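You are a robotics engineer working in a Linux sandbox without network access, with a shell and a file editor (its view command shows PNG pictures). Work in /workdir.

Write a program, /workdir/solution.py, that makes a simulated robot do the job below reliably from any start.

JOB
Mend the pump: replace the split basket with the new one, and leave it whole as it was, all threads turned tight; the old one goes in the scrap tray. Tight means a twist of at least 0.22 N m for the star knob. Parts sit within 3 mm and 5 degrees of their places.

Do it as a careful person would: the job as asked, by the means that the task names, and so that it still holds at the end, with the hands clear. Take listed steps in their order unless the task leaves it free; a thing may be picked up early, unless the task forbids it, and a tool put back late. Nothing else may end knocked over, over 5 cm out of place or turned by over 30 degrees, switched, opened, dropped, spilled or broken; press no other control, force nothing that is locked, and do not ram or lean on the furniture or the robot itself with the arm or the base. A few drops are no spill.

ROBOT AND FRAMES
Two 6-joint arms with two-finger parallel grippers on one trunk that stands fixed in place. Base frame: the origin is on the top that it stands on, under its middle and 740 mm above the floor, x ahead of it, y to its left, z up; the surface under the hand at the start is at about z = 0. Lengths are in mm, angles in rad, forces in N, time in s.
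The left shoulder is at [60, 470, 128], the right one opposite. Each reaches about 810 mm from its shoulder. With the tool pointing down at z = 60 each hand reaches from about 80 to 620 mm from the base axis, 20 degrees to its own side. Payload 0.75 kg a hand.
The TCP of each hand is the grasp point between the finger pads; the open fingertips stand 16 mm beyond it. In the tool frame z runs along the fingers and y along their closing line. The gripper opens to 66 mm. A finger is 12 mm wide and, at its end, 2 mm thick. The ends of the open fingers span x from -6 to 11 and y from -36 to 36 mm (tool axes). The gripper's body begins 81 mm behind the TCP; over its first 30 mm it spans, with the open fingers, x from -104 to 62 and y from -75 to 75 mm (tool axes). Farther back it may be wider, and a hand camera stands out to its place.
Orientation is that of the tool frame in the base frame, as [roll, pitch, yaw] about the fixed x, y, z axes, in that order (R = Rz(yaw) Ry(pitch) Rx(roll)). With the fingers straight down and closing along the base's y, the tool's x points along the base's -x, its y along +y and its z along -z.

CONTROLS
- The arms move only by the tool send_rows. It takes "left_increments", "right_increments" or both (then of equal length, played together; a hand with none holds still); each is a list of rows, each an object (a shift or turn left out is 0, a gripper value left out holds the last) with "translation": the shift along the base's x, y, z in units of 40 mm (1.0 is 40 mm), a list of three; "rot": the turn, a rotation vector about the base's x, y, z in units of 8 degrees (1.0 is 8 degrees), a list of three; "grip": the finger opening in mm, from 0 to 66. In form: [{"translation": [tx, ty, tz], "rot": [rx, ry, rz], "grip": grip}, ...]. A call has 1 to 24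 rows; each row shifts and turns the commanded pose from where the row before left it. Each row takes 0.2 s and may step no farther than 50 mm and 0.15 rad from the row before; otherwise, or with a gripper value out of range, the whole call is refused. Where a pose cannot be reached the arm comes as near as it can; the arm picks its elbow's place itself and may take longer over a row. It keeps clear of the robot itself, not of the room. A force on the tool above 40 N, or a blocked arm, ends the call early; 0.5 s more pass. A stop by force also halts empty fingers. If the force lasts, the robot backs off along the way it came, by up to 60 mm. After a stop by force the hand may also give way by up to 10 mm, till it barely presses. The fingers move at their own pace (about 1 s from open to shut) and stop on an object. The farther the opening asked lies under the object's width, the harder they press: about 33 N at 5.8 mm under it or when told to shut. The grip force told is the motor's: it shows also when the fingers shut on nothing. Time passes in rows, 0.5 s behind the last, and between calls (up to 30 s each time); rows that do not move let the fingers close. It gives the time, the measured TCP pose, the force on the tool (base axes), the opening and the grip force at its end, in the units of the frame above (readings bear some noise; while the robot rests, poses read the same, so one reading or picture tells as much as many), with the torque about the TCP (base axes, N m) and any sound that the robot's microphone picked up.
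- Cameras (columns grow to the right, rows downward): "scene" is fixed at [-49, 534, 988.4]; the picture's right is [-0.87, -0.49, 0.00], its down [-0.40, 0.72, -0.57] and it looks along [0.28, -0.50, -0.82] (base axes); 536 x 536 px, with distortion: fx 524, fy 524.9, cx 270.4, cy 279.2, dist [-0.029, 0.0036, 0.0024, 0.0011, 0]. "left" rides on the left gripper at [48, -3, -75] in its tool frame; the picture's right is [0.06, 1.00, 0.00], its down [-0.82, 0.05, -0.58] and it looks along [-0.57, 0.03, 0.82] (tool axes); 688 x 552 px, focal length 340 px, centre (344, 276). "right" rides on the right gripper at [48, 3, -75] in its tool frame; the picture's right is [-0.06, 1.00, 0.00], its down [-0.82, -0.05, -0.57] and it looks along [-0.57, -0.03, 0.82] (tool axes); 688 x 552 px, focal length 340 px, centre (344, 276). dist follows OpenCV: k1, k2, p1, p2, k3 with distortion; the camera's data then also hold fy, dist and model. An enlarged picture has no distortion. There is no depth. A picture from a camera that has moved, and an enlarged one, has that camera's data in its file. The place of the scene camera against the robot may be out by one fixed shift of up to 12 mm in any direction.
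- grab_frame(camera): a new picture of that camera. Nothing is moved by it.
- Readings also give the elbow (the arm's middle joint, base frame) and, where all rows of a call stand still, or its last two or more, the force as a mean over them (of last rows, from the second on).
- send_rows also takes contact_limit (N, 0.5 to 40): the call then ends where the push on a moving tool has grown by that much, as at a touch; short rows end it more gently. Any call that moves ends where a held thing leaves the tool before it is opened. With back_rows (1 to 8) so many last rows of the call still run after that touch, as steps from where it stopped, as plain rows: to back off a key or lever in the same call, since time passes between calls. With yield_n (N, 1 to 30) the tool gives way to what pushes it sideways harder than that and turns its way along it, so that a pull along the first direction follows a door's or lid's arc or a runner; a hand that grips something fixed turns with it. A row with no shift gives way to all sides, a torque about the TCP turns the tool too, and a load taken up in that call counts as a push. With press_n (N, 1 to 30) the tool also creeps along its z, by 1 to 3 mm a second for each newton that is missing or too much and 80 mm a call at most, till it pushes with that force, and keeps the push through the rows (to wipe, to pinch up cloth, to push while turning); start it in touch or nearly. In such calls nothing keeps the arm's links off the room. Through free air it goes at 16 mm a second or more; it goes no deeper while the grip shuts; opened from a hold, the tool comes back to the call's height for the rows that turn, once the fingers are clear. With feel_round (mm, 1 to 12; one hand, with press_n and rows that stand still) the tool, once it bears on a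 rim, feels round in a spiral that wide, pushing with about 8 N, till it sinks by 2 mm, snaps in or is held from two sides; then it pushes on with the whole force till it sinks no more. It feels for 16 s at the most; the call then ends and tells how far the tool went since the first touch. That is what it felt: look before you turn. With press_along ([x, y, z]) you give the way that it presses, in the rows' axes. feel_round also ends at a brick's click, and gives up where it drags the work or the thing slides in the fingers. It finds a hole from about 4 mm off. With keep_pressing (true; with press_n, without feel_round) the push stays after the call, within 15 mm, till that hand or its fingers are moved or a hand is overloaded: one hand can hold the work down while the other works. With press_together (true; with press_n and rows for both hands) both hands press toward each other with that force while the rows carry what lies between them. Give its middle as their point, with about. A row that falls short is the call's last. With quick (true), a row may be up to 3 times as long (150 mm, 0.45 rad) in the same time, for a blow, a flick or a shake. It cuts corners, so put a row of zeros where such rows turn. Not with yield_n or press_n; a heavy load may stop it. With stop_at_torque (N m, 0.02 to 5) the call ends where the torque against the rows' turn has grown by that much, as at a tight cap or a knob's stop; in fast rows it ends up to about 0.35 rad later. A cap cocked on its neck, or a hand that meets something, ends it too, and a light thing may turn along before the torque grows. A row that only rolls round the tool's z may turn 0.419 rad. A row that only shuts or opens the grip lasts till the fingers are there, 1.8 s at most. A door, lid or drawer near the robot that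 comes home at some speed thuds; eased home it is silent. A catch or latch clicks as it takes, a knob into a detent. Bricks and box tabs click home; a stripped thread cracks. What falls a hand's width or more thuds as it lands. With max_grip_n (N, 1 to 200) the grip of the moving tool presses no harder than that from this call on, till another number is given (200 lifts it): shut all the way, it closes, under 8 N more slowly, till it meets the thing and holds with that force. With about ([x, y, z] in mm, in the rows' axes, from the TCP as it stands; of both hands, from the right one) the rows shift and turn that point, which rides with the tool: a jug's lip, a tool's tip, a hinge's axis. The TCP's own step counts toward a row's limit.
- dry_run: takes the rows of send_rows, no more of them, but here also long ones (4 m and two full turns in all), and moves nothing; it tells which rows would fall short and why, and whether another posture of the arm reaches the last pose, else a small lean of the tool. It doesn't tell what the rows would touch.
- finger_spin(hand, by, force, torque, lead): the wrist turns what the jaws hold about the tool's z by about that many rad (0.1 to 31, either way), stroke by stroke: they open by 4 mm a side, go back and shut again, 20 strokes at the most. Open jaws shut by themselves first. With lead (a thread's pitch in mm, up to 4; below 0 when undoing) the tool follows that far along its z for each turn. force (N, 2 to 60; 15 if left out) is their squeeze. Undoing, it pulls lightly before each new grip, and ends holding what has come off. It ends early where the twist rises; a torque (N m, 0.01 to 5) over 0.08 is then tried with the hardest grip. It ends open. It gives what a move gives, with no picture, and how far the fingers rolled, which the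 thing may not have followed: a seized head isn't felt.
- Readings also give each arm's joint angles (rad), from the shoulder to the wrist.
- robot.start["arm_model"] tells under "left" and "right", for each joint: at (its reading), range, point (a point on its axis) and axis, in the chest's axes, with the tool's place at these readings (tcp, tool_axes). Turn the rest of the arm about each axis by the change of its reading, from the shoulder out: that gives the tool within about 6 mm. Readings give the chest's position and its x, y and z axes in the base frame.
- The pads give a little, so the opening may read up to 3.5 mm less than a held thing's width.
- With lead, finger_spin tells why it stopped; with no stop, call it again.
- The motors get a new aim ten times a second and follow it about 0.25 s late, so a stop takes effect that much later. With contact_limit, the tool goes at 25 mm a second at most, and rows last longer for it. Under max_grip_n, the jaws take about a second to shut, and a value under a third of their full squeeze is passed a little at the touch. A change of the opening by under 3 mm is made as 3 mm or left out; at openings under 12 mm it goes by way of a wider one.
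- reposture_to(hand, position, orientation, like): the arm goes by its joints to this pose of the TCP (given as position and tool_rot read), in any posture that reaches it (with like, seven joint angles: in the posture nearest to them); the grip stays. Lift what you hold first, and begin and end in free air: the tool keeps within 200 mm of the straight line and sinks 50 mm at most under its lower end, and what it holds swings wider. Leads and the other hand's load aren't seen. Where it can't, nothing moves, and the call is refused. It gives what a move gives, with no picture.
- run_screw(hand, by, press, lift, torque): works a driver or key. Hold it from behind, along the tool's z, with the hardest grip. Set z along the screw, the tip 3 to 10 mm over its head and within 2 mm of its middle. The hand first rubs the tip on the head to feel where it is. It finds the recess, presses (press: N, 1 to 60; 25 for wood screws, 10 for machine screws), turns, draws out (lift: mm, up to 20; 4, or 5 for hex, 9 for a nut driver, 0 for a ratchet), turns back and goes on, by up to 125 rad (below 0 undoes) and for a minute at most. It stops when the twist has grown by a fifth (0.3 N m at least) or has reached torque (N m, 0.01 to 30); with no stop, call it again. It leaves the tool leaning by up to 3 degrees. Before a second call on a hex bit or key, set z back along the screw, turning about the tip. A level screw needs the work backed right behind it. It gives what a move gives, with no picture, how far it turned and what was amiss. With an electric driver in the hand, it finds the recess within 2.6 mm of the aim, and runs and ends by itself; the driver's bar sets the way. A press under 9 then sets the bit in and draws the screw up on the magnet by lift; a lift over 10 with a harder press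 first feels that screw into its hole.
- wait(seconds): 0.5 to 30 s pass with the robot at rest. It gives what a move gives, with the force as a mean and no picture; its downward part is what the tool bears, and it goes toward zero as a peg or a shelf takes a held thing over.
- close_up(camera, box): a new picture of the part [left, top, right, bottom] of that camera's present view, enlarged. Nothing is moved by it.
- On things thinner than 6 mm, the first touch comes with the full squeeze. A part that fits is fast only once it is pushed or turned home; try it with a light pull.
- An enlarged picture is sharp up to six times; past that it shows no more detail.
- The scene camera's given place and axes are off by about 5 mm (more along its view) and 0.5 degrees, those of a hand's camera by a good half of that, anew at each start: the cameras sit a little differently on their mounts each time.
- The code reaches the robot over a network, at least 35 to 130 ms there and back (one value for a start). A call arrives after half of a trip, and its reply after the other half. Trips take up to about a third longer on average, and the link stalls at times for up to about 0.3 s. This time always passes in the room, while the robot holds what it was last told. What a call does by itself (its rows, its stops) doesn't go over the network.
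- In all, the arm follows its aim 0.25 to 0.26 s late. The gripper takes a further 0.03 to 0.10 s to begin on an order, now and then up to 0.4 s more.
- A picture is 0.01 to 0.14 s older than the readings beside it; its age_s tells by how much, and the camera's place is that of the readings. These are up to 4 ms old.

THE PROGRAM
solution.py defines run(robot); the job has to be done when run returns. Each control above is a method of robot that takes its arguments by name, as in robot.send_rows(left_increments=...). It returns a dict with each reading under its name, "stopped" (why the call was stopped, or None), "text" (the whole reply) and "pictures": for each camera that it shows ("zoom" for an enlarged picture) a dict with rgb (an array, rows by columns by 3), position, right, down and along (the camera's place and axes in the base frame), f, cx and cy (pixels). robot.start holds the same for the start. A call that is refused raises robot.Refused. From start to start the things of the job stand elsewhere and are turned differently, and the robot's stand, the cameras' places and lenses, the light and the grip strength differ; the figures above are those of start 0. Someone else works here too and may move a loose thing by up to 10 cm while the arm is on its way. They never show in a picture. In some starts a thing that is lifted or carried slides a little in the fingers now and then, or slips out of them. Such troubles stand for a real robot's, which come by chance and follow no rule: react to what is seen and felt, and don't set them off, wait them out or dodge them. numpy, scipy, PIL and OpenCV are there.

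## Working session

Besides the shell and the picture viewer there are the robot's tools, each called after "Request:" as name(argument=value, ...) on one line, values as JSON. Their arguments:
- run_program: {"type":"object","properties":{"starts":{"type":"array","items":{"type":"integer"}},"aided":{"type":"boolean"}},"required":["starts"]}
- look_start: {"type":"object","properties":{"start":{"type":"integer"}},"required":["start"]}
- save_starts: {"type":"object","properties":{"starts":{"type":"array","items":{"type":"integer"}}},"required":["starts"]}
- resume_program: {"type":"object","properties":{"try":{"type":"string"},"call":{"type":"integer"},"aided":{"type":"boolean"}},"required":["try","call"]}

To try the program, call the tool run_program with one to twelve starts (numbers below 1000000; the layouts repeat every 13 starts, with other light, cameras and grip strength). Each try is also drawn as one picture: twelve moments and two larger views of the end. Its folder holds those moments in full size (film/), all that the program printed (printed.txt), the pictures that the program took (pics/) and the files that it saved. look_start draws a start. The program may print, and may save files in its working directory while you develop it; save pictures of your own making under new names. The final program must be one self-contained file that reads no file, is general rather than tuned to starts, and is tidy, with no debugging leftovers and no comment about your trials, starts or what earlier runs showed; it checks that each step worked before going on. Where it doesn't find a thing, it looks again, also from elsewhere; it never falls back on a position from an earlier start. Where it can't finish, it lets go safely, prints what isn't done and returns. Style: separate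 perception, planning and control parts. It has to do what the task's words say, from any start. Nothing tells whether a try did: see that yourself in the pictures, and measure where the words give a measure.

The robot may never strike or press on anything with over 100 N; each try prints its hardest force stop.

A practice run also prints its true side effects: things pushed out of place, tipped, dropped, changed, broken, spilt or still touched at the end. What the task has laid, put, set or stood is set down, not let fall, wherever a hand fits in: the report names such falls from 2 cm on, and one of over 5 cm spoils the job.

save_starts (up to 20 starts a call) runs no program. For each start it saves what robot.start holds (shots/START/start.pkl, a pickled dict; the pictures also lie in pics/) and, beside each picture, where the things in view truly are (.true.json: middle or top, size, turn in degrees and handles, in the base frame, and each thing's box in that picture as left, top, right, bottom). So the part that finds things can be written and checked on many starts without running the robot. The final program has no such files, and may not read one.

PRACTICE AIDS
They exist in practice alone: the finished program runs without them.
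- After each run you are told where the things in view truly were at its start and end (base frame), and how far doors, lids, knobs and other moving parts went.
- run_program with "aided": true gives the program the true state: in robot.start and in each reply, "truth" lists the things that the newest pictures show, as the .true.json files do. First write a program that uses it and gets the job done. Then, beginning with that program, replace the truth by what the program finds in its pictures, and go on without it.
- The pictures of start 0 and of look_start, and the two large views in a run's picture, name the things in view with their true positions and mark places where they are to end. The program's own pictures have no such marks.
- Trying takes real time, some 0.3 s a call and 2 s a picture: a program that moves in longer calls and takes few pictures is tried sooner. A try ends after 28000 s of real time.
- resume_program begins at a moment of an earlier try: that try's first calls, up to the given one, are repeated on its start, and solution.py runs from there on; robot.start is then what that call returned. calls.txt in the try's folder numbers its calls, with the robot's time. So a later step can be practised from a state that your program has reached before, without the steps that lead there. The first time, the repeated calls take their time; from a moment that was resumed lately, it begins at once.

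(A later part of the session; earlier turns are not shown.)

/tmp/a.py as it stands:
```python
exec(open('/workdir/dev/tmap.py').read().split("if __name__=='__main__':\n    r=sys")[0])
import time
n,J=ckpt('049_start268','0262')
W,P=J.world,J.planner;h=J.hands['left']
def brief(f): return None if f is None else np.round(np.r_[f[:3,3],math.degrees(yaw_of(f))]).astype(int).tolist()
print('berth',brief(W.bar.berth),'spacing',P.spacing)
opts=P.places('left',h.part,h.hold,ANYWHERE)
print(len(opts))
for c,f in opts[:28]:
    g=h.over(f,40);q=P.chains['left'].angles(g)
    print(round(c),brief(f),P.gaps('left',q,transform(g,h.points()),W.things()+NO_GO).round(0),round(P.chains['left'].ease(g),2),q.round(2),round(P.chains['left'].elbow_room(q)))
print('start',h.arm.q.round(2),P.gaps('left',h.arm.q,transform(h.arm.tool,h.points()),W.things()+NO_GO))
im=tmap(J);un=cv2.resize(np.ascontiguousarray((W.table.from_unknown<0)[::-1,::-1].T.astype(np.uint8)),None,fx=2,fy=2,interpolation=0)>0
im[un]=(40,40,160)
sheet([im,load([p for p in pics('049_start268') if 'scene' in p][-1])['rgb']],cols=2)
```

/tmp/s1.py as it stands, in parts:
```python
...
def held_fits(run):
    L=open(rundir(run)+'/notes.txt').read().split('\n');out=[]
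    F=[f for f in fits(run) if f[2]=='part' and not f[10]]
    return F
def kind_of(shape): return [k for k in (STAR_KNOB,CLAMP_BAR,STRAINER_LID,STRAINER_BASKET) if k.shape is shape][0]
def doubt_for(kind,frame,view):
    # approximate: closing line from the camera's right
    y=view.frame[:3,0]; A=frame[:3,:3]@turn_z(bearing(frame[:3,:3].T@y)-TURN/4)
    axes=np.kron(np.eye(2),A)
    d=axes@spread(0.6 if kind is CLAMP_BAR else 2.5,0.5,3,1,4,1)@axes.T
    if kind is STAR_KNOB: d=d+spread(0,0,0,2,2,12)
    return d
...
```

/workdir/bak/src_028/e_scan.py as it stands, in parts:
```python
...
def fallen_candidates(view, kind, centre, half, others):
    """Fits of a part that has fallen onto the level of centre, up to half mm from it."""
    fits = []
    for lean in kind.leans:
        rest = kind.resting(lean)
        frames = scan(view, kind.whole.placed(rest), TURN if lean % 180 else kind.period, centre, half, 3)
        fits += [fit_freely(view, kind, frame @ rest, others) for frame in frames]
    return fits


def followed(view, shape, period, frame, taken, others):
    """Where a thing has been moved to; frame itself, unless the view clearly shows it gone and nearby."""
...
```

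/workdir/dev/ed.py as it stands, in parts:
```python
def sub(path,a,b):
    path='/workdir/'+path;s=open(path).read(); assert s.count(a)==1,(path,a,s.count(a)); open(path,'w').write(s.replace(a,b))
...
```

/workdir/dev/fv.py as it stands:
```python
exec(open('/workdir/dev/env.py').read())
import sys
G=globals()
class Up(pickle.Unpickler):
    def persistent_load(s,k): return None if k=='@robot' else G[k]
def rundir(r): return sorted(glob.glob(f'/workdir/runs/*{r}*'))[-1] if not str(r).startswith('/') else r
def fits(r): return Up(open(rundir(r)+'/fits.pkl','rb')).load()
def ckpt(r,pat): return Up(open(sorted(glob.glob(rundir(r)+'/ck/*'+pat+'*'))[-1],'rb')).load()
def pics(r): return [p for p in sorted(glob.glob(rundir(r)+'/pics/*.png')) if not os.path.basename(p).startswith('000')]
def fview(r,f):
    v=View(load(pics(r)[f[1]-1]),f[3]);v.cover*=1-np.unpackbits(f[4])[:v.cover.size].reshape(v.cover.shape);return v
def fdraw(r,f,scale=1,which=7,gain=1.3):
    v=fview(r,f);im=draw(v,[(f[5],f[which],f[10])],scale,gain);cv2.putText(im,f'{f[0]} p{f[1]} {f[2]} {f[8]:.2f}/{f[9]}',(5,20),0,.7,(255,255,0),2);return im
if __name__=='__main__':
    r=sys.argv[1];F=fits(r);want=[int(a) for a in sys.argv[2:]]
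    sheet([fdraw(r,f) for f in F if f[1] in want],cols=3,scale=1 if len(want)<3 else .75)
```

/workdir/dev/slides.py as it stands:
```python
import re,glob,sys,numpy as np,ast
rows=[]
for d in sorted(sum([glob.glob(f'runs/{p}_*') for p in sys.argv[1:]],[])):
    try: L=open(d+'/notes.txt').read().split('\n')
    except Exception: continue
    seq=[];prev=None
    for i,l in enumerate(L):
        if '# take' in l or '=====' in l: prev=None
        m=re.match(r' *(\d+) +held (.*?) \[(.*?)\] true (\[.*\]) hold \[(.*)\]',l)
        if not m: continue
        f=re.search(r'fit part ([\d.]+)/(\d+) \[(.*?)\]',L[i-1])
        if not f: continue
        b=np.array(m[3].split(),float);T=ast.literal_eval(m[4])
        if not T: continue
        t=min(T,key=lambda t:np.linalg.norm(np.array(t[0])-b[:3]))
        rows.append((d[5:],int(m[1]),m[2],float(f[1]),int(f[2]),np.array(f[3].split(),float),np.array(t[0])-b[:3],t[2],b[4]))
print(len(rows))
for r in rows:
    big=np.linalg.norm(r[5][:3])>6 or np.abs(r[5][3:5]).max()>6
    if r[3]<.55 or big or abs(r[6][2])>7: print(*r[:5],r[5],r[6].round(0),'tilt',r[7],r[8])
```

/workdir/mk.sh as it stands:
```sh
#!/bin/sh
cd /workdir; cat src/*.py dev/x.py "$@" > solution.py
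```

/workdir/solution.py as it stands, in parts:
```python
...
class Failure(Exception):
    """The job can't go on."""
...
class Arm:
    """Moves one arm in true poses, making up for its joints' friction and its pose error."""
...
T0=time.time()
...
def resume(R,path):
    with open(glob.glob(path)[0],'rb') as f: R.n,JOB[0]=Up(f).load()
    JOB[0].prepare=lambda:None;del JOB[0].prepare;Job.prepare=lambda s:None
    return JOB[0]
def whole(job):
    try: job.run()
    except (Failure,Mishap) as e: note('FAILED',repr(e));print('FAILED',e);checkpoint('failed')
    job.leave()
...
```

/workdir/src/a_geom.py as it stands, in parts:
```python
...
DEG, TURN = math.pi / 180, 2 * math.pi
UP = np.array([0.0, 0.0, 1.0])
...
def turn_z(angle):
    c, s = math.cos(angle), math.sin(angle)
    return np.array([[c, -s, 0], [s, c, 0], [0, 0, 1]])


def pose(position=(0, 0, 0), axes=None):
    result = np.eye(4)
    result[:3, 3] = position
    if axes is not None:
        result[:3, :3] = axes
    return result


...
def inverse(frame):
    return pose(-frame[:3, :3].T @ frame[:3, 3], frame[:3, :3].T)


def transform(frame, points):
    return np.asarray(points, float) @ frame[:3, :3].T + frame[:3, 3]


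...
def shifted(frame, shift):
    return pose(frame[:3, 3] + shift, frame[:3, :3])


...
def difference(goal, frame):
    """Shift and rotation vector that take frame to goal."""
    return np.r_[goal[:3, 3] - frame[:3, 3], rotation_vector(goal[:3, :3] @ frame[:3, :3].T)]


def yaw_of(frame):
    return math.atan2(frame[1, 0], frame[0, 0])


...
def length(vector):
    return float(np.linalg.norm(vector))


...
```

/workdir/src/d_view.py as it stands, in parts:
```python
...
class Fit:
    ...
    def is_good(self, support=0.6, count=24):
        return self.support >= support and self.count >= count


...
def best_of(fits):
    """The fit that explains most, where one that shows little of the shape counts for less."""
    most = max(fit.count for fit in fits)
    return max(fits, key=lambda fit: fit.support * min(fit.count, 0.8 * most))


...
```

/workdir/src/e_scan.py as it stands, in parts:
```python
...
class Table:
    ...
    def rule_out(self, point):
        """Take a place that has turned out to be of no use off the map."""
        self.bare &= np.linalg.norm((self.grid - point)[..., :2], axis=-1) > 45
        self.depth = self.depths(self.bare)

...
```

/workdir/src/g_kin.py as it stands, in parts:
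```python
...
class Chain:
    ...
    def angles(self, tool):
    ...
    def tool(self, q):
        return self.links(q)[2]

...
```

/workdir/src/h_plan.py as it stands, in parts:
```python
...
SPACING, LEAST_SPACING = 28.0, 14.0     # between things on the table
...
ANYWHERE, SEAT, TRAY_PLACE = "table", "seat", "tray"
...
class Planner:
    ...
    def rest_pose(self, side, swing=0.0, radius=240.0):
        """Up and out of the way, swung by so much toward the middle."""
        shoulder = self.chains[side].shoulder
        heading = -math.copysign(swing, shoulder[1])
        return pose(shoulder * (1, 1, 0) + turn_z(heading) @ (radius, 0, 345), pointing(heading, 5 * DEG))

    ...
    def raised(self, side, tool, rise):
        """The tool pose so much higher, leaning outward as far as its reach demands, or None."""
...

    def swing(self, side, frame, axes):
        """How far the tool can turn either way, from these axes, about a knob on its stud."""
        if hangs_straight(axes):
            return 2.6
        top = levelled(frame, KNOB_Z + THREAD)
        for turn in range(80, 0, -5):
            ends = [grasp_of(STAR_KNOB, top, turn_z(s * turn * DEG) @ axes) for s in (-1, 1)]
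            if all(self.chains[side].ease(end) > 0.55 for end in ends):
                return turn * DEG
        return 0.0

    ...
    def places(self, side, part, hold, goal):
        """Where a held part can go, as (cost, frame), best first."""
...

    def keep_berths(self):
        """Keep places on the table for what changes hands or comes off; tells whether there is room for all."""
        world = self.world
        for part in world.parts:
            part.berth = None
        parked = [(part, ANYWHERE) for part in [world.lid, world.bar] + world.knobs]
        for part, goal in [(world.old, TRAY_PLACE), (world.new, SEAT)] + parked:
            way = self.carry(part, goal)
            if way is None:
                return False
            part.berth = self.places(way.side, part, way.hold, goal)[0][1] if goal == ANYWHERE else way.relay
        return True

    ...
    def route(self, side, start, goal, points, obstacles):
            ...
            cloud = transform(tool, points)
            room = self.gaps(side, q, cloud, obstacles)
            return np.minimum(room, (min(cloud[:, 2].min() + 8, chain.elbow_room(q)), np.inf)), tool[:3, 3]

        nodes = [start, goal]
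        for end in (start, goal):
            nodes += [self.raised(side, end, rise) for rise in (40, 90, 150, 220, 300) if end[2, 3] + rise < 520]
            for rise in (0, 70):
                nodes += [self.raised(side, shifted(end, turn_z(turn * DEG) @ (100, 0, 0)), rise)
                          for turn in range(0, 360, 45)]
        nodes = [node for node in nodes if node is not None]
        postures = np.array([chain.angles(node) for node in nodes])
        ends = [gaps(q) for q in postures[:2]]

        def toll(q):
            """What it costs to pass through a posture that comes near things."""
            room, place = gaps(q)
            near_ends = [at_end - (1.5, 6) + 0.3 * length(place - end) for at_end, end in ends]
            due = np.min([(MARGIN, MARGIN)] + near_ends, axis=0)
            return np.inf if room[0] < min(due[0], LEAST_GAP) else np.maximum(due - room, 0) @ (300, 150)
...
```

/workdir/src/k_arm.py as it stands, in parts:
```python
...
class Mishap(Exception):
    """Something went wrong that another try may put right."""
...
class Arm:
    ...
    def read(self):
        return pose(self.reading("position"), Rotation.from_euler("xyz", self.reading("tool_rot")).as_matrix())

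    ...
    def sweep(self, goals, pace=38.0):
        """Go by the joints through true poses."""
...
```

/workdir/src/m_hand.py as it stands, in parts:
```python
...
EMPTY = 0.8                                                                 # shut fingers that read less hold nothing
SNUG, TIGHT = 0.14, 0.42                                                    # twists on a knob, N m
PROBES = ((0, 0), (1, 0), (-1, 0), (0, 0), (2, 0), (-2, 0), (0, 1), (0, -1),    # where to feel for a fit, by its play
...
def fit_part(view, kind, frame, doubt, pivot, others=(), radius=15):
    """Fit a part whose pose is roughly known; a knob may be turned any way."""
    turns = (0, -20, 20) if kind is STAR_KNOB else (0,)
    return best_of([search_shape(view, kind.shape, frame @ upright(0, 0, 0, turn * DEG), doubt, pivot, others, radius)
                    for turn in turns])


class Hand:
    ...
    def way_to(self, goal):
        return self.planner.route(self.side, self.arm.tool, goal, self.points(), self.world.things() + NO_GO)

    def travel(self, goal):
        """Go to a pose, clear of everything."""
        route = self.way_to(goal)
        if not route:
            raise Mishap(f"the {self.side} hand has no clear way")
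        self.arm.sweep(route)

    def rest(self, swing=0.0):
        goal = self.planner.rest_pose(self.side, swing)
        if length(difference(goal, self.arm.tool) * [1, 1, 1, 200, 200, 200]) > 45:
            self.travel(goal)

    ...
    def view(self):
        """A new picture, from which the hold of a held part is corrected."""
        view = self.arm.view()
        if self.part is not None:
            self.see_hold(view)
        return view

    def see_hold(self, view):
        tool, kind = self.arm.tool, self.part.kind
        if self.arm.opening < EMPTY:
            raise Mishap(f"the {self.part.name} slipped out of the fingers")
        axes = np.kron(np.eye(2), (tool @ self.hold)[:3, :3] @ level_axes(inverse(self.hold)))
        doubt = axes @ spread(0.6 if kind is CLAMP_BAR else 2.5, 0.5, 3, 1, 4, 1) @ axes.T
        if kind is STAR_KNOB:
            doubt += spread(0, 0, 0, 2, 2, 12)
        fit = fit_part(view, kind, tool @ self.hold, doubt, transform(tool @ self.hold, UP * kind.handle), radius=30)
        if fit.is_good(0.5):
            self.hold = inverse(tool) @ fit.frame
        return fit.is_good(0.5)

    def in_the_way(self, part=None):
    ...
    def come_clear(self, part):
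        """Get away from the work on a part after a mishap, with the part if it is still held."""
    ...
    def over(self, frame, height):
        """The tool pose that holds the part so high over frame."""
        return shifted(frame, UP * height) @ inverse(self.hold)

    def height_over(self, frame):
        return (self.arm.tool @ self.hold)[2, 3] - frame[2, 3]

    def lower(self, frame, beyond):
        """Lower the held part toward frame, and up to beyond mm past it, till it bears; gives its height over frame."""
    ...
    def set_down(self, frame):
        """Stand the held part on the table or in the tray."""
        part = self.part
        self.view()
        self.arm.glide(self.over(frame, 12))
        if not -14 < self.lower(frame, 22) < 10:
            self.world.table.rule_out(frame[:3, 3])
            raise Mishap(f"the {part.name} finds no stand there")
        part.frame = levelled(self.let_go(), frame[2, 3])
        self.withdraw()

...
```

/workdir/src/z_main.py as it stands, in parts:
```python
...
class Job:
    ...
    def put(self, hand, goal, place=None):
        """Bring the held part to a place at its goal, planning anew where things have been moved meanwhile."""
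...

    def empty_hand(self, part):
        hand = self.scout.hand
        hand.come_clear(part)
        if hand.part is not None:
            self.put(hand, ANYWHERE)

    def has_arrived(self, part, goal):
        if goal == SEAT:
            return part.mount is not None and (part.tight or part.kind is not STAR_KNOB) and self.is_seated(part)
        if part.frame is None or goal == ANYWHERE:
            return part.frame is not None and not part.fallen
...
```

```bash
cd /workdir && python3 /tmp/a.py; cat dev/dbg.py | head -60; cat dev/tmap.py
```

```text
berth [-140, 80, 0, -117] spacing 28.0
21
30 [-140, 80, 0, -117] [24. -4.] 1.0 [-2.05  0.43  1.69  0.01  0.75 -0.01] 102
43 [-140, 80, 0, -87] [ 25. -14.] 1.0 [-2.12  0.45  1.65  0.22  0.82 -0.73] 90
109 [-140, 60, 0, -116] [10. 11.] 1.0 [-2.03  0.48  1.61  0.01  0.77 -0.01] 98
111 [-140, 80, 0, -117] [24. -4.] 1.0 [-2.05  0.43  1.69  0.01  0.75 -0.01] 102
118 [-140, 40, 0, -85] [21.  4.] 1.0 [-2.07  0.55  1.49  0.21  0.88 -0.71] 82
120 [-140, 60, 0, -86] [23. -4.] 1.0 [-2.1   0.5   1.57  0.22  0.85 -0.72] 86
124 [-140, 80, 0, -87] [ 25. -14.] 1.0 [-2.12  0.45  1.65  0.22  0.82 -0.73] 90
124 [-140, 100, 0, -118] [ 40. -14.] 1.0 [-2.07  0.38  1.76  0.01  0.72 -0.01] 106
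139 [-140, 20, 0, -84] [ 5. -4.] 1.0 [-2.05  0.61  1.4   0.2   0.91 -0.7 ] 79
158 [-160, -40, 0, -83] [ 16. -24.] 1.0 [-2.04  0.81  1.06  0.18  1.05 -0.66] 61
158 [-160, -60, 0, -83] [ 18. -20.] 1.0 [-2.02  0.88  0.93  0.18  1.1  -0.64] 58
159 [-160, 0, 0, -85] [ 13. -20.] 1.0 [-2.07  0.69  1.27  0.19  0.96 -0.68] 67
163 [-160, -20, 0, -84] [ 13. -24.] 1.0 [-2.05  0.75  1.17  0.19  1.   -0.67] 64
179 [-140, 40, 0, -115] [-0. 12.] 1.0 [-2.01  0.53  1.53  0.01  0.8  -0.01] 94
184 [-140, 20, 0, -114] [-8. 12.] 1.0 [-1.99  0.58  1.45  0.01  0.83 -0.01] 91
186 [-120, 80, 0, -85] [5. 6.] 1.0 [-2.08  0.43  1.69  0.22  0.81 -0.74] 98
192 [-140, 0, 0, -113] [-15.  12.] 1.0 [-1.98  0.64  1.36  0.01  0.87 -0.01] 88
198 [-140, -60, 0, -81] [0. 4.] 1.0 [-1.99  0.85  0.98  0.18  1.08 -0.65] 67
202 [-140, -40, 0, -81] [-3. -4.] 1.0 [-2.    0.79  1.1   0.18  1.03 -0.66] 69
204 [-140, -20, 0, -82] [-6. -4.] 1.0 [-2.02  0.72  1.21  0.19  0.99 -0.67] 72
205 [-140, 0, 0, -83] [-6. -4.] 1.0 [-2.04  0.66  1.31  0.2   0.95 -0.69] 75
start [-1.24  0.75  0.48  0.21  1.85 -1.23] [ 11.6  -20.79]
import json,pickle,glob,os,cv2,numpy as np
np.set_printoptions(precision=2,suppress=True,linewidth=200)
def load(path):
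    path=path.replace('.png','')
    d=json.load(open(path+'.json'));d['rgb']=cv2.imread(path+'.png')[:,:,::-1].copy();return d
COL=[(255,255,0),(0,255,0),(0,255,255),(255,0,255),(0,128,255)]
def draw(view,items,scale=1,gain=1.0):
    im=cv2.resize(np.clip(view.rgb*gain,0,255).astype(np.uint8),None,fx=scale,fy=scale,interpolation=cv2.INTER_CUBIC)
    for it in items:
        shape,frame=it[:2];others=it[2] if len(it)>2 else ()
        e=visible_edges(view,shape,frame,others)
        if not len(e):continue
        px,n=edge_pixels(view,e,frame)
        for p,c in zip(px,e[:,9]):
            q=(p+.5)*scale-.5
            cv2.circle(im,(int(round(q[0]*16)),int(round(q[1]*16))),12,COL[int(c)],-1,cv2.LINE_AA,4)
    return im
def sheet(ims,path='/tmp/a.png',cols=3,scale=1.0):
    if scale!=1: ims=[cv2.resize(i,None,fx=scale,fy=scale,interpolation=cv2.INTER_AREA) for i in ims]
    h=max(i.shape[0] for i in ims);w=max(i.shape[1] for i in ims);cols=min(cols,len(ims))
    W=np.zeros((h*((len(ims)+cols-1)//cols),w*cols,3),np.uint8)
    for j,i in enumerate(ims): W[(j//cols)*h:(j//cols)*h+i.shape[0],(j%cols)*w:(j%cols)*w+i.shape[1]]=i
    cv2.imwrite(path,W[:,:,::-1])
def truth(s,name=None):
    T=json.load(open(f'/workdir/shots/{s}/pics/000_scene.true.json'));T=T if isinstance(T,list) else T['things']
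    if name is None: return T
    k=[t for t in T if t['name']==name][0];return upright(*k.get('centre',k.get('top'))[:2],0,k['yaw']*DEG)
with suppress(OSError): os.remove('/tmp/a.png')
exec(open('/workdir/dev/fv.py').read().split("if __name__")[0])
def tmap(job):
    w=job.world;T=w.table;im=np.zeros(T.bare.shape+(3,),np.uint8);im[T.bare]=(120,120,120)
    im[(w.things()+ROBOT).gap(T.grid+UP*10)<0]=(200,60,60)
    for p in w.parts:
        if p.berth is not None: im[p.kind.shape.placed(p.berth).gap(T.grid+UP*10)<0]=(60,200,60)
    return cv2.resize(np.ascontiguousarray(im[::-1,::-1].transpose(1,0,2)),None,fx=2,fy=2,interpolation=0)
if __name__=='__main__':
    r=sys.argv[1];n,job=ckpt(r,sys.argv[2] if len(sys.argv)>2 else 'end')
    sc=[p for p in pics(r) if 'scene' in p]
    sheet([tmap(job),load(sc[-1])['rgb']],cols=2)
    for p in job.world.parts: print(p.name,None if p.berth is None else p.berth[:2,3])
```

View /tmp/a.png

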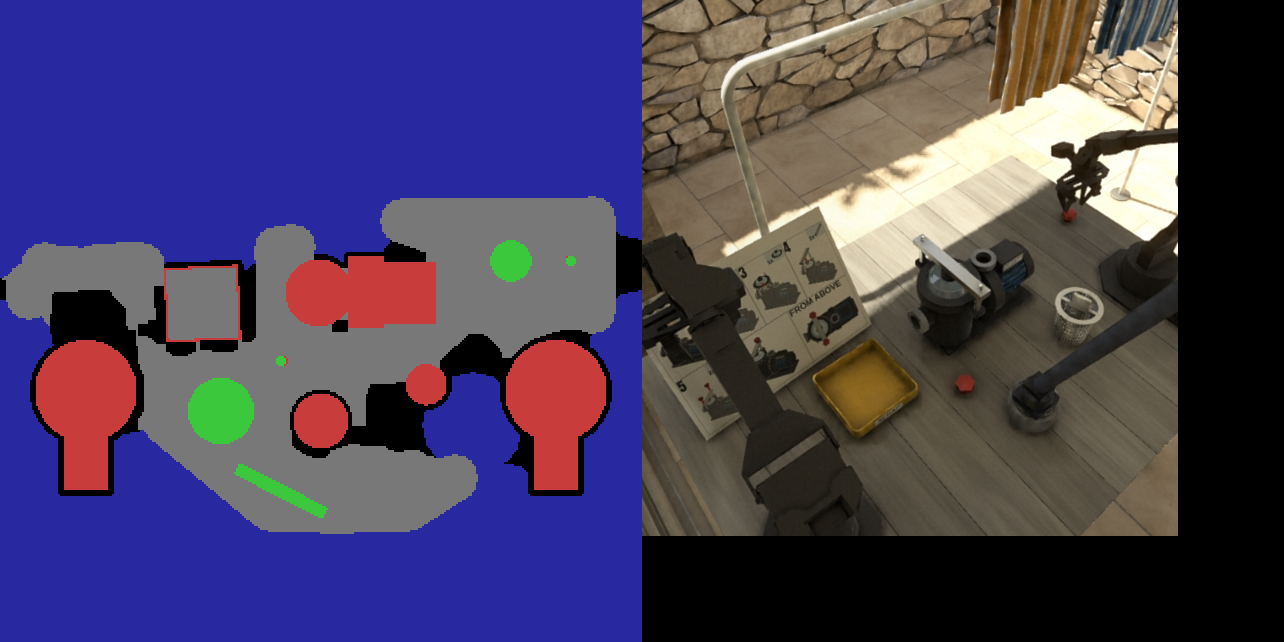

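```bash
cd /workdir && cat dev/mc.py; echo ------; cat dev/ps5.py; echo -----; cat dev/ed.py; cat dev/env.py; cat dev/sum.py
```

```text
exec(open('/workdir/dev/fv.py').read().split("if __name__")[0])
import time
what=sys.argv[1];N=int(sys.argv[2]);rng=np.random.default_rng(5)
res={}
t0=time.time()
for d in sorted(glob.glob('/workdir/runs/034_*')):
    pat={'knob':'*star_knob_table*','basket':'*new_basket_seat*','bar':'*clamp_bar_table*','lid':'*strainer_lid_table*'}[what]
    n,J=Up(open(sorted(glob.glob(d+'/ck/'+pat))[0],'rb')).load();W,P=J.world,J.planner;P.spacing=LEAST_SPACING
    part={'knob':W.knobs[0],'basket':W.new,'bar':W.bar,'lid':W.lid}[what];kind=part.kind
    a=(W.pump@part.seat)[:3,3]*(1,1,0);b=(part.frame if what=='basket' else part.berth)[:3,3]
    k=0
    while k<N:
        p=a+(b-a)*rng.random()+np.r_[rng.normal(0,90,2),0];lean=rng.choice({'knob':(57,57,90,180,0),'basket':(82,),'bar':(0,),'lid':(0,)}[what])
        fr=upright(*p,rng.random()*TURN)@kind.resting(lean)@upright(0,0,0,rng.random()*TURN)
        part.frame=part.mount=None
        if (W.things(part)+ROBOT).gap(transform(fr,kind.whole.skin(8))).min()<1 or W.table.room(p[None])[0]<0: continue
        k+=1;W.note_landing(part,fr);part.cramped=True
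        t1=time.time();c=P.carry(part,ANYWHERE);ok='none' if c is None else 'carry' if c.relay is None else 'shift';ok=='carry' or print(ok,lean,'%.0fs'%(time.time()-t1),c and (round(c.cost),c.relay[:2,3].round(),round(tilt_of(fr@inverse(c.hold))/DEG)),flush=True)
        if c is None and hasattr(P,'shift') and P.shift(part) is not None: ok='shift'
        res.setdefault(int(lean),[]).append(ok)
        if ok=='none' and len(sys.argv)>3: print(d[-3:],p[:2].round(),lean,round(bearing(fr[:3,2])/DEG),'pump',W.pump[:2,3].round(),'gap',round(W.things(part).gap(transform(fr,kind.whole.skin(8))).min()))
print(what,{l:{k:v.count(k) for k in set(v)} for l,v in res.items()},'%.0fs'%(time.time()-t0))
------
# noisy planner-only walks with moved things
exec(open('/workdir/dev/fv.py').read().split("if __name__")[0])
import time
def brief(f): return None if f is None else np.round(np.r_[f[:2,3],math.degrees(yaw_of(f))]).astype(int).tolist()
def walk(r,seed):
    rng=np.random.default_rng(seed)
    n,J=Up(open(sorted(glob.glob(r+'/ck/*star_knob_table*'))[0],'rb')).load();W,P=J.world,J.planner;t0=time.time();out=[]
    P.spacing=SPACING
    J.scout.take_stock=lambda:out.append('STOCK');J.scout.map_table=lambda s:None
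    if not P.keep_berths():
        P.spacing=LEAST_SPACING;out.append('tight')
        if not P.keep_berths(): return 'FAIL berths'
    at={s:P.rest_pose(s) for s in P.chains}
    def way(side,goal,pts):
        rt=P.route(side,at[side],goal,pts,W.things()+NO_GO)
        if rt: at[side]=goal
        return bool(rt)
    def look(side,p,d): return any(way(side,g,hand_points(45.0)) for g in P.look_poses(side,p,d))
    def noise(f,s=1.2): return f@upright(*rng.normal(0,s,2),0,rng.normal(0,.01))
    def meddle(part):
        for _ in range(30):
            d=turn_z(rng.random()*TURN)@(rng.uniform(30,100),0,0);f=shifted(part.frame,d)@upright(0,0,0,rng.normal(0,.3))
            sk=transform(f,part.kind.shape.skin())
            if (W.things(part)+ROBOT).gap(sk).min()>6 and W.table.room(sk*(1,1,0)).min()>0: part.frame=f;out.append('moved %s %s'%(part.name,brief(f)));return
    for part,goal in J.steps:
        for k in range(8):
            if k==0 and part.frame is not None and rng.random()<.45: meddle(part)
            if k==0 and part is W.old and rng.random()<.3: meddle(W.tray)
            try: c=J.plan(part,goal)
            except Failure as e: return 'FAIL %s %s'%(e,out)
            f,on,fallen=W.frame_of(part),part.mount is not None,part.fallen
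            for o in P.chains:
                if o!=c.side and length((at[o]-P.rest_pose(o))[:3,3])>1 and not way(o,P.rest_pose(o),hand_points(45.0)): out.append('norest');at[o]=P.rest_pose(o)
            if (on or goal==SEAT) and not look(c.side,transform(W.pump,UP*200),260):
                out.append('nolookpump');at[c.side]=backed(at[c.side])
                if not look(c.side,transform(W.pump,UP*200),260): return 'FAIL lookpump %s %s'%(part.name,out)
            if not on and not look(c.side,transform(f,2*part.kind.middle),280): out.append('nolook '+part.name)
            if not way(c.side,backed(f@inverse(c.hold)),hand_points(opening_for(part))): return 'FAIL reach %s %s %s'%(part.name,brief(f),out)
            part.frame=part.mount=None;part.cramped=False;at[c.side]=shifted(f@inverse(c.hold),UP*lift_for(part,on))
            pts=np.vstack([hand_points(part.kind.width),transform(c.hold,part.kind.shape.skin())])
            opts=[c.relay] if c.relay is not None else [x for _,x in P.places(c.side,part,c.hold,c.goal)][:12]
            dst=next((x for x in opts if way(c.side,shifted(x@inverse(c.hold),UP*lift_for(part,c.goal==SEAT)),pts)),None)
            if dst is None: return 'FAIL hover %s %s %d %s'%(part.name,c.goal,len(opts),out)
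            at[c.side]=backed(dst@inverse(c.hold))
            if c.goal==SEAT: part.mount,part.berth=part.seat,None;W.pump=noise(W.pump,.7)
            else: part.frame=noise(dst)
            if c.cost>90: out.append('cost %d %s'%(c.cost,part.name))
            if c.goal==goal:break
        else: return 'FAIL loop %s %s'%(part.name,out)
    out=[o for o in out if not o.startswith('moved')]
    return 'ok %.0fs %s'%(time.time()-t0,out or '')
if __name__=='__main__':
    seed=int(sys.argv[1])
    for r in sys.argv[2:]:
        s=int(r.split('start')[1]);print(r[-12:],s%13,seed,walk(r,seed*1000+s),flush=True)
-----
def sub(path,a,b):
    path='/workdir/'+path;s=open(path).read(); assert s.count(a)==1,(path,a,s.count(a)); open(path,'w').write(s.replace(a,b))
def cut(path,a,b,new):
    path='/workdir/'+path;s=open(path).read(); assert s.count(a)==1,(path,a,s.count(a));i=s.index(a);j=s.index(b,i+1) if b else len(s);open(path,'w').write(s[:i]+new+s[j:])
import glob
for _f in sorted(glob.glob('/workdir/src/*.py'))+['/workdir/dev/dbg.py','/workdir/dev/bundle.py']:
    exec(compile(open(_f).read(),_f,'exec'))
import sys,re,glob
for d in sorted(glob.glob(f'/workdir/runs/{sys.argv[1]}_start*')):
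    L=[re.sub(' +',' ',l).strip() for l in open(d+'/notes.txt').read().split('\n')];ev=[];tw=[];step='';prev=''
    for i,l in enumerate(L):
        if '=====' in l: step=''.join(w[:2] for w in l.split()[2:5])
        if ' tw ' in l and len(l)<16 and not (' tw ' in L[i+1] and len(L[i+1])<16): tw.append(l.split()[-1])
        if 'left the tool' in l and '!!' in l:
            if any('comes_off' in x for x in L[i:i+4]): continue
        elif 'REPLY' in l:
            if 'torque grew' in l or 'left the tool' in l: continue
        elif not re.search('!!|FAILED|Traceback|FOLLOWED|WATCH (leaf|scrap|pool)|seated False|SEARCH',l): continue
        ev.append(step+':'+l[:110])
    print(d[-8:],'L%d'%(int(d.split('start')[1])%13),'tw',' '.join(tw),'| lowered',sum('lowered' in l for l in L),'comes_off F',sum('comes_off False' in l for l in L))
    for e in ev[:int(sys.argv[2]) if len(sys.argv)>2 else 8]: print('     ',e)
```

```bash
cd /workdir && python3 - <<'EOF'
exec(open('dev/ed.py').read())
sub('src/h_plan.py','''                nodes += [self.raised(side, shifted(end, turn_z(turn * DEG) @ (100, 0, 0)), rise)
                          for turn in range(0, 360, 45)]
''','''                nodes += [self.raised(side, shifted(end, turn_z(turn * DEG) @ (100, 0, 0)), rise)
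                          for turn in range(0, 360, 45)]
            nodes += self.tucked(side, end)
''')
sub('src/h_plan.py','''    def swing(self, side, frame, axes):''','''    def tucked(self, side, tool):
        """Poses with the arm drawn in and up, at the bearing of a tool pose, the wrist rolled as there or not."""
        chain = self.chains[side]
        q, rest = chain.angles(tool), chain.angles(self.rest_pose(side))
        return [chain.tool(np.r_[q[0], rest[1:5], roll]) for roll in (q[5], 0.0)]

    def swing(self, side, frame, axes):''')
EOF
cat > /tmp/b.py <<'EOF'
exec(open('/workdir/dev/fv.py').read().split("if __name__")[0])
import time
n,J=ckpt('049_start268','0262')
W,P=J.world,J.planner;h=J.hands['left']
def brief(f): return None if f is None else np.round(np.r_[f[:3,3],math.degrees(yaw_of(f))]).astype(int).tolist()
opts=P.places('left',h.part,h.hold,ANYWHERE)
for c,f in opts[:4]:
    t=time.time();r=h.way_to(h.over(f,40));print(round(c),brief(f),r and [brief(x) for x in r],'%.1fs'%(time.time()-t))
EOF
python3 /tmp/b.py
```

```text
30 [-140, 80, 0, -117] [[-50, 257, 345, 63], [-140, 81, 59, 63]] 11.2s
43 [-140, 80, 0, -87] [[-65, 265, 345, 59], [-140, 81, 59, 93]] 8.0s
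109 [-140, 60, 0, -116] [[-46, 255, 345, 65], [-140, 161, 129, 64], [-140, 61, 59, 64]] 22.5s
111 [-140, 80, 0, -117] [[-50, 257, 345, 63], [-140, 81, 59, 63]] 11.3s
```

```bash
cd /workdir && diff -r src bak/src_044; ls /tmp/b.py
```

```text
diff -r src/h_plan.py bak/src_044/h_plan.py
184,189d183
<     def tucked(self, side, tool):
<         """Poses with the arm drawn in and up, at the bearing of a tool pose, the wrist rolled as there or not."""
<         chain = self.chains[side]
<         q, rest = chain.angles(tool), chain.angles(self.rest_pose(side))
<         return [chain.tool(np.r_[q[0], rest[1:5], roll]) for roll in (q[5], 0.0)]
< 
386d379
<             nodes += self.tucked(side, end)
/tmp/b.py
```

```bash
cd /workdir && python3 - <<'EOF'
exec(open('dev/ed.py').read())
sub('src/m_hand.py','''        fit = fit_part(view, kind, tool @ self.hold, doubt, transform(tool @ self.hold, UP * kind.handle), radius=30)
        if fit.is_good(0.5):
            self.hold = inverse(tool) @ fit.frame
        return fit.is_good(0.5)
''','''        fits = []
        for slide in SLIDES:
            frame = shifted(tool @ self.hold, -UP * slide)
            fits.append(fit_part(view, kind, frame, doubt, transform(frame, UP * kind.handle), radius=30))
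            if fits[-1].is_good(0.72):
                break
        if best_of(fits).is_good(0.5):
            self.hold = inverse(tool) @ best_of(fits).frame
''')
sub('src/m_hand.py','''SNUG, TIGHT = 0.14, 0.42 ''','''SLIDES = (0, 9, 18, 27)                                                     # how far a part may sink in the fingers
SNUG, TIGHT = 0.14, 0.42 ''')
sub('src/m_hand.py','''    def see_hold(self, view):
''','''    def see_hold(self, view):
        """Correct the hold of the held part, which may have slid down in the fingers."""
''')
EOF
grep -n "see_hold" src/*.py dev/*.py | cut -c1-150
cat > /tmp/s2.py <<'EOF'
exec(open('/tmp/s1.py').read().split("if __name__=='__main__':\n  for")[0])
import collections
stat=collections.defaultdict(list)
for d in sorted(sum([glob.glob(f'/workdir/runs/{p}_*') for p in sys.argv[1:]],[])):
    try: F=held_fits(d)
    except Exception as e: print(d,e);continue
    for f in F[::2]:
        kind=kind_of(f[5])
        if f[8]<.5: continue
        v=fview(d,f);dd=doubt_for(kind,f[7],v)
        for sim in (0,14,24):
            base=shifted(f[7],UP*sim);G_=[]
            for s in SLIDES:
                fr=shifted(base,-UP*s);G_.append(fit_part(v,kind,fr,dd,transform(fr,UP*kind.handle),radius=30))
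                if G_[-1].is_good(.72): break
            b=best_of(G_);e=difference(b.frame@pose(UP*kind.handle),f[7]@pose(UP*kind.handle))
            name=[k for k in('STAR_KNOB','CLAMP_BAR','STRAINER_LID','STRAINER_BASKET') if globals()[k] is kind][0]
            stat[name,sim].append((length(e[:3]),b.support,len(G_),f[8]))
for k,v in sorted(stat.items()):
    v=np.array(v);print(k,len(v),'err>2.5: %d  >6: %d  support<.5: %d  tries %.1f'%((v[:,0]>2.5).sum(),(v[:,0]>6).sum(),(v[:,1]<.5).sum(),v[:,2].mean()),'orig support pct',np.percentile(v[:,3],[2,10,50]).round(2).tolist())
EOF
time python3 /tmp/s2.py 044 046
```

```text
src/m_hand.py:64:            self.see_hold(view)
src/m_hand.py:67:    def see_hold(self, view):
dev/x.py:107:trace(Hand,'see_hold',lambda s,r,view:note('held',s.part.name,brief(s.arm.tool@s.hold@pose(UP*s.part.kind.shape.edges[:,2].max()/2)),'tru
('CLAMP_BAR', 0) 72 err>2.5: 0  >6: 0  support<.5: 0  tries 1.0 orig support pct [0.86, 0.9, 0.97]
('CLAMP_BAR', 14) 72 err>2.5: 6  >6: 1  support<.5: 0  tries 1.6 orig support pct [0.86, 0.9, 0.97]
('CLAMP_BAR', 24) 72 err>2.5: 6  >6: 1  support<.5: 0  tries 2.8 orig support pct [0.86, 0.9, 0.97]
('STAR_KNOB', 0) 120 err>2.5: 0  >6: 0  support<.5: 0  tries 1.0 orig support pct [0.78, 0.84, 0.94]
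('STAR_KNOB', 14) 120 err>2.5: 4  >6: 3  support<.5: 0  tries 1.7 orig support pct [0.78, 0.84, 0.94]
('STAR_KNOB', 24) 120 err>2.5: 1  >6: 1  support<.5: 0  tries 2.8 orig support pct [0.78, 0.84, 0.94]
('STRAINER_BASKET', 0) 82 err>2.5: 0  >6: 0  support<.5: 0  tries 1.3 orig support pct [0.66, 0.73, 0.82]
('STRAINER_BASKET', 14) 82 err>2.5: 0  >6: 0  support<.5: 0  tries 2.0 orig support pct [0.66, 0.73, 0.82]
('STRAINER_BASKET', 24) 82 err>2.5: 0  >6: 0  support<.5: 0  tries 3.0 orig support pct [0.66, 0.73, 0.82]
('STRAINER_LID', 0) 48 err>2.5: 0  >6: 0  support<.5: 0  tries 1.0 orig support pct [0.74, 0.83, 0.91]
('STRAINER_LID', 14) 48 err>2.5: 0  >6: 0  support<.5: 0  tries 1.9 orig support pct [0.74, 0.83, 0.91]
('STRAINER_LID', 24) 48 err>2.5: 0  >6: 0  support<.5: 0  tries 3.0 orig support pct [0.74, 0.83, 0.91]
real	3m9.022s
user	3m6.237s
sys	0m0.873s
```

```bash
cd /workdir && python3 - <<'EOF'
exec(open('dev/ed.py').read())
sub('src/m_hand.py',"if fits[-1].is_good(0.72):","if fits[-1].is_good(max(0.72, kind.proof)):")
sub('src/m_hand.py','''        if not -14 < self.lower(frame, 22) < 10:
            self.world.table.rule_out(frame[:3, 3])
''','''        if self.lower(frame, 22) > 6:
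            self.view()     # it may have slid on the way down
        if not -14 < self.height_over(frame) < 10:
            self.world.table.rule_out(frame[:3, 3])
''')
EOF
cat > /tmp/walks.sh <<'EOF'
#!/bin/sh
cd /workdir; s=$1; shift
OMP_NUM_THREADS=1 python3 dev/ps5.py $s $(for p in "$@"; do ls -d /workdir/runs/${p}_start*; done)
EOF
chmod +x /tmp/walks.sh; (timeout 560 /tmp/walks.sh 7 049 > /tmp/w1.txt 2>&1 &); timeout 560 /tmp/walks.sh 7 046 > /tmp/w2.txt 2>&1; sleep 5; cat /tmp/w1.txt /tmp/w2.txt | cut -c1-220
```

```text
049_start267 7 7 ok 48s 
049_start268 8 7 ok 174s ['cost 93 new basket']
049_start270 10 7 ok 32s 
049_start273 0 7 ok 114s 
049_start275 2 7 ok 55s 
049_start276 3 7 ok 54s 
049_start277 4 7 ok 25s 
049_start278 5 7 ok 45s 
046_start236 2 7 ok 45s 
046_start244 10 7 ok 30s 
046_start245 11 7 ok 92s ['cost 140 star knob']
046_start246 12 7 ok 47s ['STOCK']
046_start247 0 7 ok 272s ['cost 91 split basket', 'cost 100 new basket', 'cost 114 star knob']
046_start248 1 7 ok 64s ['cost 107 new basket']
```

```bash
cd /workdir && python3 - <<'EOF'
exec(open('dev/ed.py').read())
sub('src/m_hand.py','''                self.arm.sweep(route)
                return frame
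        raise Mishap(f"the {self.side} hand can't get to a place for the {self.part.name}")
''','''                self.arm.sweep(route)
                return frame
        for frame in [] if on_pump else places[:12]:
            self.world.table.rule_out(frame[:3, 3])
        raise Mishap(f"the {self.side} hand can't get to a place for the {self.part.name}")
''')
sub('src/z_main.py','''    def empty_hand(self, part):
        hand = self.scout.hand
        hand.come_clear(part)
        if hand.part is not None:
            self.put(hand, ANYWHERE)
''','''    def empty_hand(self, part):
        """Set down what is still held after a mishap, if need be close to other things or on their berths."""
        hand, planner = self.scout.hand, self.planner
        hand.come_clear(part)
        if hand.part is not None:
            if not planner.places(hand.side, part, hand.hold, ANYWHERE):
                planner.spacing = LEAST_SPACING
                planner.free_berths()
            self.put(hand, ANYWHERE)
''')
sub('src/h_plan.py','''    def keep_berths(self):
        """Keep places on the table for what changes hands or comes off; tells whether there is room for all."""
        world = self.world
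        for part in world.parts:
            part.berth = None
''','''    def free_berths(self):
        for part in self.world.parts:
            part.berth = None

    def keep_berths(self):
        """Keep places on the table for what changes hands or comes off; tells whether there is room for all."""
        world = self.world
        self.free_berths()
''')
EOF
awk 'length>120{print FILENAME": "FNR}' src/*.py; ls runs/049_start273/ck runs/049_start268/ck; cat dev/spin1.py | head -40; head -5 runs/049_start273/calls.txt
```

```text
runs/049_start268/ck:
0033_star_knob_table.pkl
0134_star_knob_table.pkl
0246_clamp_bar_table.pkl
0262_mishap.pkl
0264_mishap.pkl
0266_mishap.pkl
0268_mishap.pkl
0270_mishap.pkl
0272_mishap.pkl
0274_mishap.pkl
0276_mishap.pkl
0278_mishap.pkl
0280_mishap.pkl
0282_mishap.pkl
0284_failed.pkl
0284_mishap.pkl
0286_mishap.pkl
0288_mishap.pkl
0291_end.pkl

runs/049_start273/ck:
0035_star_knob_table.pkl
0136_star_knob_table.pkl
0194_clamp_bar_table.pkl
0205_mishap.pkl
0253_strainer_lid_table.pkl
0282_split_basket_tray.pkl
0342_mishap.pkl
0353_mishap.pkl
0364_mishap.pkl
0375_mishap.pkl
0378_mishap.pkl
0381_mishap.pkl
0383_mishap.pkl
0385_mishap.pkl
0387_mishap.pkl
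0389_mishap.pkl
0391_failed.pkl
0391_mishap.pkl
0393_mishap.pkl
0395_mishap.pkl
0398_end.pkl
import random
CAP=3900
def screw(s):
    if hangs_straight(s.axes): raise Failure('dev: straight')
    def stroke(sign,force):
        s.regrip(-sign*s.swing); s.stroke(sign*s.swing,force,TIGHT)
    while s.knob.mount[2,3]>KNOB_Z+THREAD-2.0: stroke(1,LIGHT)
    while time.time()-T0<CAP:
        conds=['8','3','hold'];random.shuffle(conds)
        for c in conds:
            note('COND',c)
            try:
                if c=='hold':
                    for _ in range(3):
                        s.regrip(0.0); s.arm.grip(0,LIGHT); s.arm.robot.wait(seconds=12)
                    s.arm.grip(opening_for(s.knob))
                else:
                    for sign in (1,1,1,-1,-1,-1): stroke(sign,int(c))
                    s.arm.grip(opening_for(s.knob))
            except Mishap as e: note('mishap',e); s.arm.grip(opening_for(s.knob)); s.unseen=math.inf
            note('COND -')
            s.unseen=math.inf
            k=min((t for t in tthings('star knob')),key=lambda t:length(np.array(t['centre'])-s.world.frame_of(s.knob)[:3,3]),default=None)
            if k and k['centre'][2]>=243: stroke(1,LIGHT)
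            elif k and k['centre'][2]<=239: stroke(-1,LIGHT)
    s.arm.grip(opening_for(s.knob))
    raise Failure('dev: done')
Knobwork.screw=screw
def main(R):
    job=fresh(R)
    whole(job)
    raise SystemExit if False else Failure('dev end')
1 0.9 s reposture_to
2 3.0 s send_rows
3 3.1 s grab_frame
4 5.4 s send_rows
5 6.3 s reposture_to
```

```bash
cd /workdir && grep -E "^(282) " runs/049_start273/calls.txt; grep -E "^(246) " runs/049_start268/calls.txt
cat > dev/res2.py <<'EOF'
_view=Arm.view
def view(s):
    if time.time()-T0>3600: raise Failure('dev: out of real time')
    return _view(s)
Arm.view=view
def main(R):
    best=None
    for run,call in CASES:
        t=float([l.split()[1] for l in open(f'/workdir/runs/{run}/calls.txt') if l.split()[0]==str(call)][0])
        if best is None or abs(t-R.t)<best[0]: best=(abs(t-R.t),run,call)
    print(best);whole(resume(R,f'/workdir/runs/{best[1]}/ck/{best[2]:04d}*'))
EOF
echo "CASES=[('049_start273',282),('049_start268',246)]" > /tmp/cases.py; ./mk.sh /tmp/cases.py dev/res2.py; python3 -c "import ast;ast.parse(open('solution.py').read())"
```

```text
282 767.5 s grab_frame
246 722.6 s grab_frame
```

Request:
resume_program(try="049_start273", call=282, aided=true)

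```text
start 273: the program ran to its end; ended at 1744 s after 401 calls; force stops 0; side effects: none; picture: runs/050_start273/film.png
truly, at the start (base frame, mm): pool pump middle [240.0, -79.0, 117.0], turned -102.0 degrees; new basket middle [305.0, -381.0, 64.0], turned -6.0 degrees; strainer lid middle [255.0, -8.0, 184.0], turned -102.0 degrees; clamp bar middle [255.0, -8.0, 216.0], turned -12.0 degrees; star knob middle [173.0, 10.0, 237.0], turned -102.0 degrees; star knob middle [337.0, -25.0, 237.0], turned -102.0 degrees; split basket middle [255.0, -8.0, 117.0], turned -102.0 degrees; scrap tray top [300.0, 235.0, 4.0], turned -90.0 degrees; garden sliding door middle [467.0, 813.0, 394.0], slid to 1250.0 (shut 0.0, open 1250.0); scrap tray middle [300.0, 235.0, 18.0], turned -90.0 degrees; leaflet middle [529.0, 191.0, 133.0], turned -92.0 degrees
truly, at the end (base frame, mm): pool pump middle [242.0, -81.0, 117.0], turned -103.0 degrees; new basket middle [259.0, -9.0, 117.0], turned -103.0 degrees; strainer lid middle [259.0, -10.0, 184.0], turned -107.0 degrees; clamp bar middle [258.0, -9.0, 216.0], turned -13.0 degrees; star knob middle [177.0, 9.0, 237.0], turned 49.0 degrees; star knob middle [340.0, -29.0, 237.0], turned -135.0 degrees; split basket middle [303.0, 236.0, 68.0], turned 136.0 degrees; garden sliding door middle [467.0, 813.0, 394.0], slid to 1250.0 (shut 0.0, open 1250.0); scrap tray middle [300.0, 235.0, 18.0], turned -90.0 degrees; leaflet middle [529.0, 191.0, 133.0], turned -92.0 degrees
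truly, parts that move: garden sliding door slides from 0 (shut) to 1250 (open) mm: 1250 at the start, 1250 to 1250 on the way, 1250 at the end
(0.0, '049_start273', 282)
real 1461 steps left 0
```

Request:
resume_program(try="049_start268", call=246, aided=true)

```text
start 268: the program ran to its end; ended at 2242 s after 567 calls; force stops 0; side effects: none; picture: runs/051_start268/film.png
truly, at the start (base frame, mm): pool pump middle [261.0, -70.0, 117.0], turned -90.0 degrees; new basket middle [76.0, -212.0, 64.0], turned 17.0 degrees; strainer lid middle [261.0, 3.0, 184.0], turned -90.0 degrees; clamp bar middle [261.0, 3.0, 216.0], turned 0.0 degrees; star knob middle [177.0, 3.0, 237.0], turned -90.0 degrees; star knob middle [345.0, 3.0, 237.0], turned -90.0 degrees; split basket middle [261.0, 3.0, 117.0], turned -90.0 degrees; scrap tray top [250.0, 235.0, 4.0], turned -90.0 degrees; leaflet middle [463.0, 339.0, 133.0], turned -87.0 degrees; garden sliding door middle [417.0, 813.0, 394.0], slid to 1250.0 (shut 0.0, open 1250.0); scrap tray middle [250.0, 235.0, 18.0], turned -90.0 degrees
truly, at the end (base frame, mm): pool pump middle [260.0, -70.0, 117.0], turned -89.0 degrees; new basket middle [259.0, 4.0, 117.0], turned 90.0 degrees; strainer lid middle [258.0, 2.0, 184.0], turned -90.0 degrees; clamp bar middle [260.0, 3.0, 216.0], turned 0.0 degrees; star knob middle [175.0, 2.0, 237.0], turned 1.0 degrees; star knob middle [343.0, 3.0, 237.0], turned -102.0 degrees; split basket middle [250.0, 233.0, 68.0], turned 9.0 degrees; leaflet middle [463.0, 339.0, 133.0], turned -87.0 degrees; garden sliding door middle [417.0, 813.0, 394.0], slid to 1250.0 (shut 0.0, open 1250.0); scrap tray middle [250.0, 235.0, 18.0],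 turned -90.0 degrees
truly, parts that move: garden sliding door slides from 0 (shut) to 1250 (open) mm: 1250 at the start, 1250 to 1250 on the way, 1250 at the end
(0.0, '049_start268', 246)
While bringing the new basket to the seat: the new basket is not where it was.
real 2405 steps left 0
```

```bash
cd /workdir && python3 dev/sum.py 050; python3 dev/sum.py 051; python3 dev/slides.py 050 051 | cut -c1-170; grep -n "plan \|=====" runs/051_start268/notes.txt | cut -c1-120 | head -60
```

```text
start273 L0 tw 0.42 0.25 0.46 0.42 | lowered 7 comes_off F 2
start268 L8 tw 0.48 0.42 | lowered 11 comes_off F 2
      nebase:383 !! Mishap see_closely the new basket is not where it was
      nebase:385 # SEARCH new basket
45
050_start273 333 split basket 0.77 86 [ -0.9  -1.3 -11.7  -0.7   0.6   0.3] [ 3. -2.  1.] tilt 0 0.7
050_start273 337 split basket 0.9 90 [-1.5  2.7 -5.9  1.1  0.5  0.1] [-0.  1.  1.] tilt 2 1.2
050_start273 399 strainer lid 0.26 96 [ 0.7 -1.   5.1 -0.8 -0.6  0. ] [-0. -2.  1.] tilt 0 0.2
050_start273 434 clamp bar 0.88 69 [-0.  -0.2  9.3  0.1  0.1  0.1] [-2.  0.  2.] tilt 1 0.3
051_start268 264 clamp bar 0.11 71 [-0.8 -1.2  3.5 -8.2  4.1 -0.5] [ 0. -6.  4.] tilt 0 0.3
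051_start268 294 strainer lid 0.28 92 [-0.2  0.9  6.   0.6 -0.2 -0. ] [ 4. -2.  0.] tilt 0 0.3
051_start268 330 split basket 0.43 105 [-12.6  -3.4  -1.9  -1.4   5.7  -0.2] [ 2. -2.  1.] tilt 1 0.3
051_start268 503 clamp bar 0.1 70 [ 0.3 -0.3  0.8  0.1 -2.1 -1.7] [ 6. -1.  0.] tilt 1 0.5
051_start268 505 clamp bar 0.14 70 [ 1.4 -0.2  3.7  0.2 -9.3 -0.8] [ 6. -2. -0.] tilt 1 0.5
1: 246  ===== clamp bar table t 722.6 real 707
3: 247    plan left tilt 16 cost 35 None
10: 250    plan left tilt 16 cost 35 None
36: 275  ===== strainer lid table t 782.4 real 780
37: 276    plan left tilt 20 cost 22 None
43: 279    plan left tilt 20 cost 22 None
69: 308  ===== split basket tray t 843.6 real 836
70: 309    plan left tilt 24 cost 47 None
81: 314    plan left tilt 36 cost 50 None
113: 343  ===== new basket seat t 905.3 real 889
114: 344    plan right tilt 0 cost 93 [ 280. -360.    0.    0.    0.]
127: 349    plan right tilt 0 cost 92 [ 280. -360.    0.    0.    0.]
149: 375    plan right tilt 24 cost 62 None
161: 379    plan right tilt 24 cost 64 None
187: 391    plan right tilt 8 cost 92 [ 340. -360.    0.    0.    0.]
199: 395    plan right tilt 8 cost 92 [ 340. -360.    0.    0.    0.]
221: 417    plan right tilt 24 cost 62 None
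233: 421    plan right tilt 24 cost 62 None
267: 453  ===== strainer lid seat t 1248.7 real 1280
268: 454    plan left tilt 20 cost 26 None
280: 459    plan left tilt 20 cost 26 None
315: 487  ===== clamp bar seat t 1311.6 real 1339
316: 488    plan left tilt 16 cost 46 None
327: 492    plan left tilt 16 cost 54 None
366: 525  ===== star knob seat t 1382.9 real 1409
367: 526    plan left tilt 24 cost 79 None
378: 530    plan left tilt 24 cost 78 None
534: 677  ===== star knob seat t 1866.2 real 1947
535: 678    plan right tilt 4 cost 23 None
547: 683    plan right tilt 4 cost 24 None
```

```bash
cd /workdir && rm -rf bak/src_052 && cp -r src bak/src_052 && cat src/*.py > solution.py && cp solution.py bak/solution_052.py && python3 -c "import ast;ast.parse(open('solution.py').read())" && grep -c "" solution.py && grep -n "pickle\|open(\|truth" solution.py | head
```

```text
2620
```

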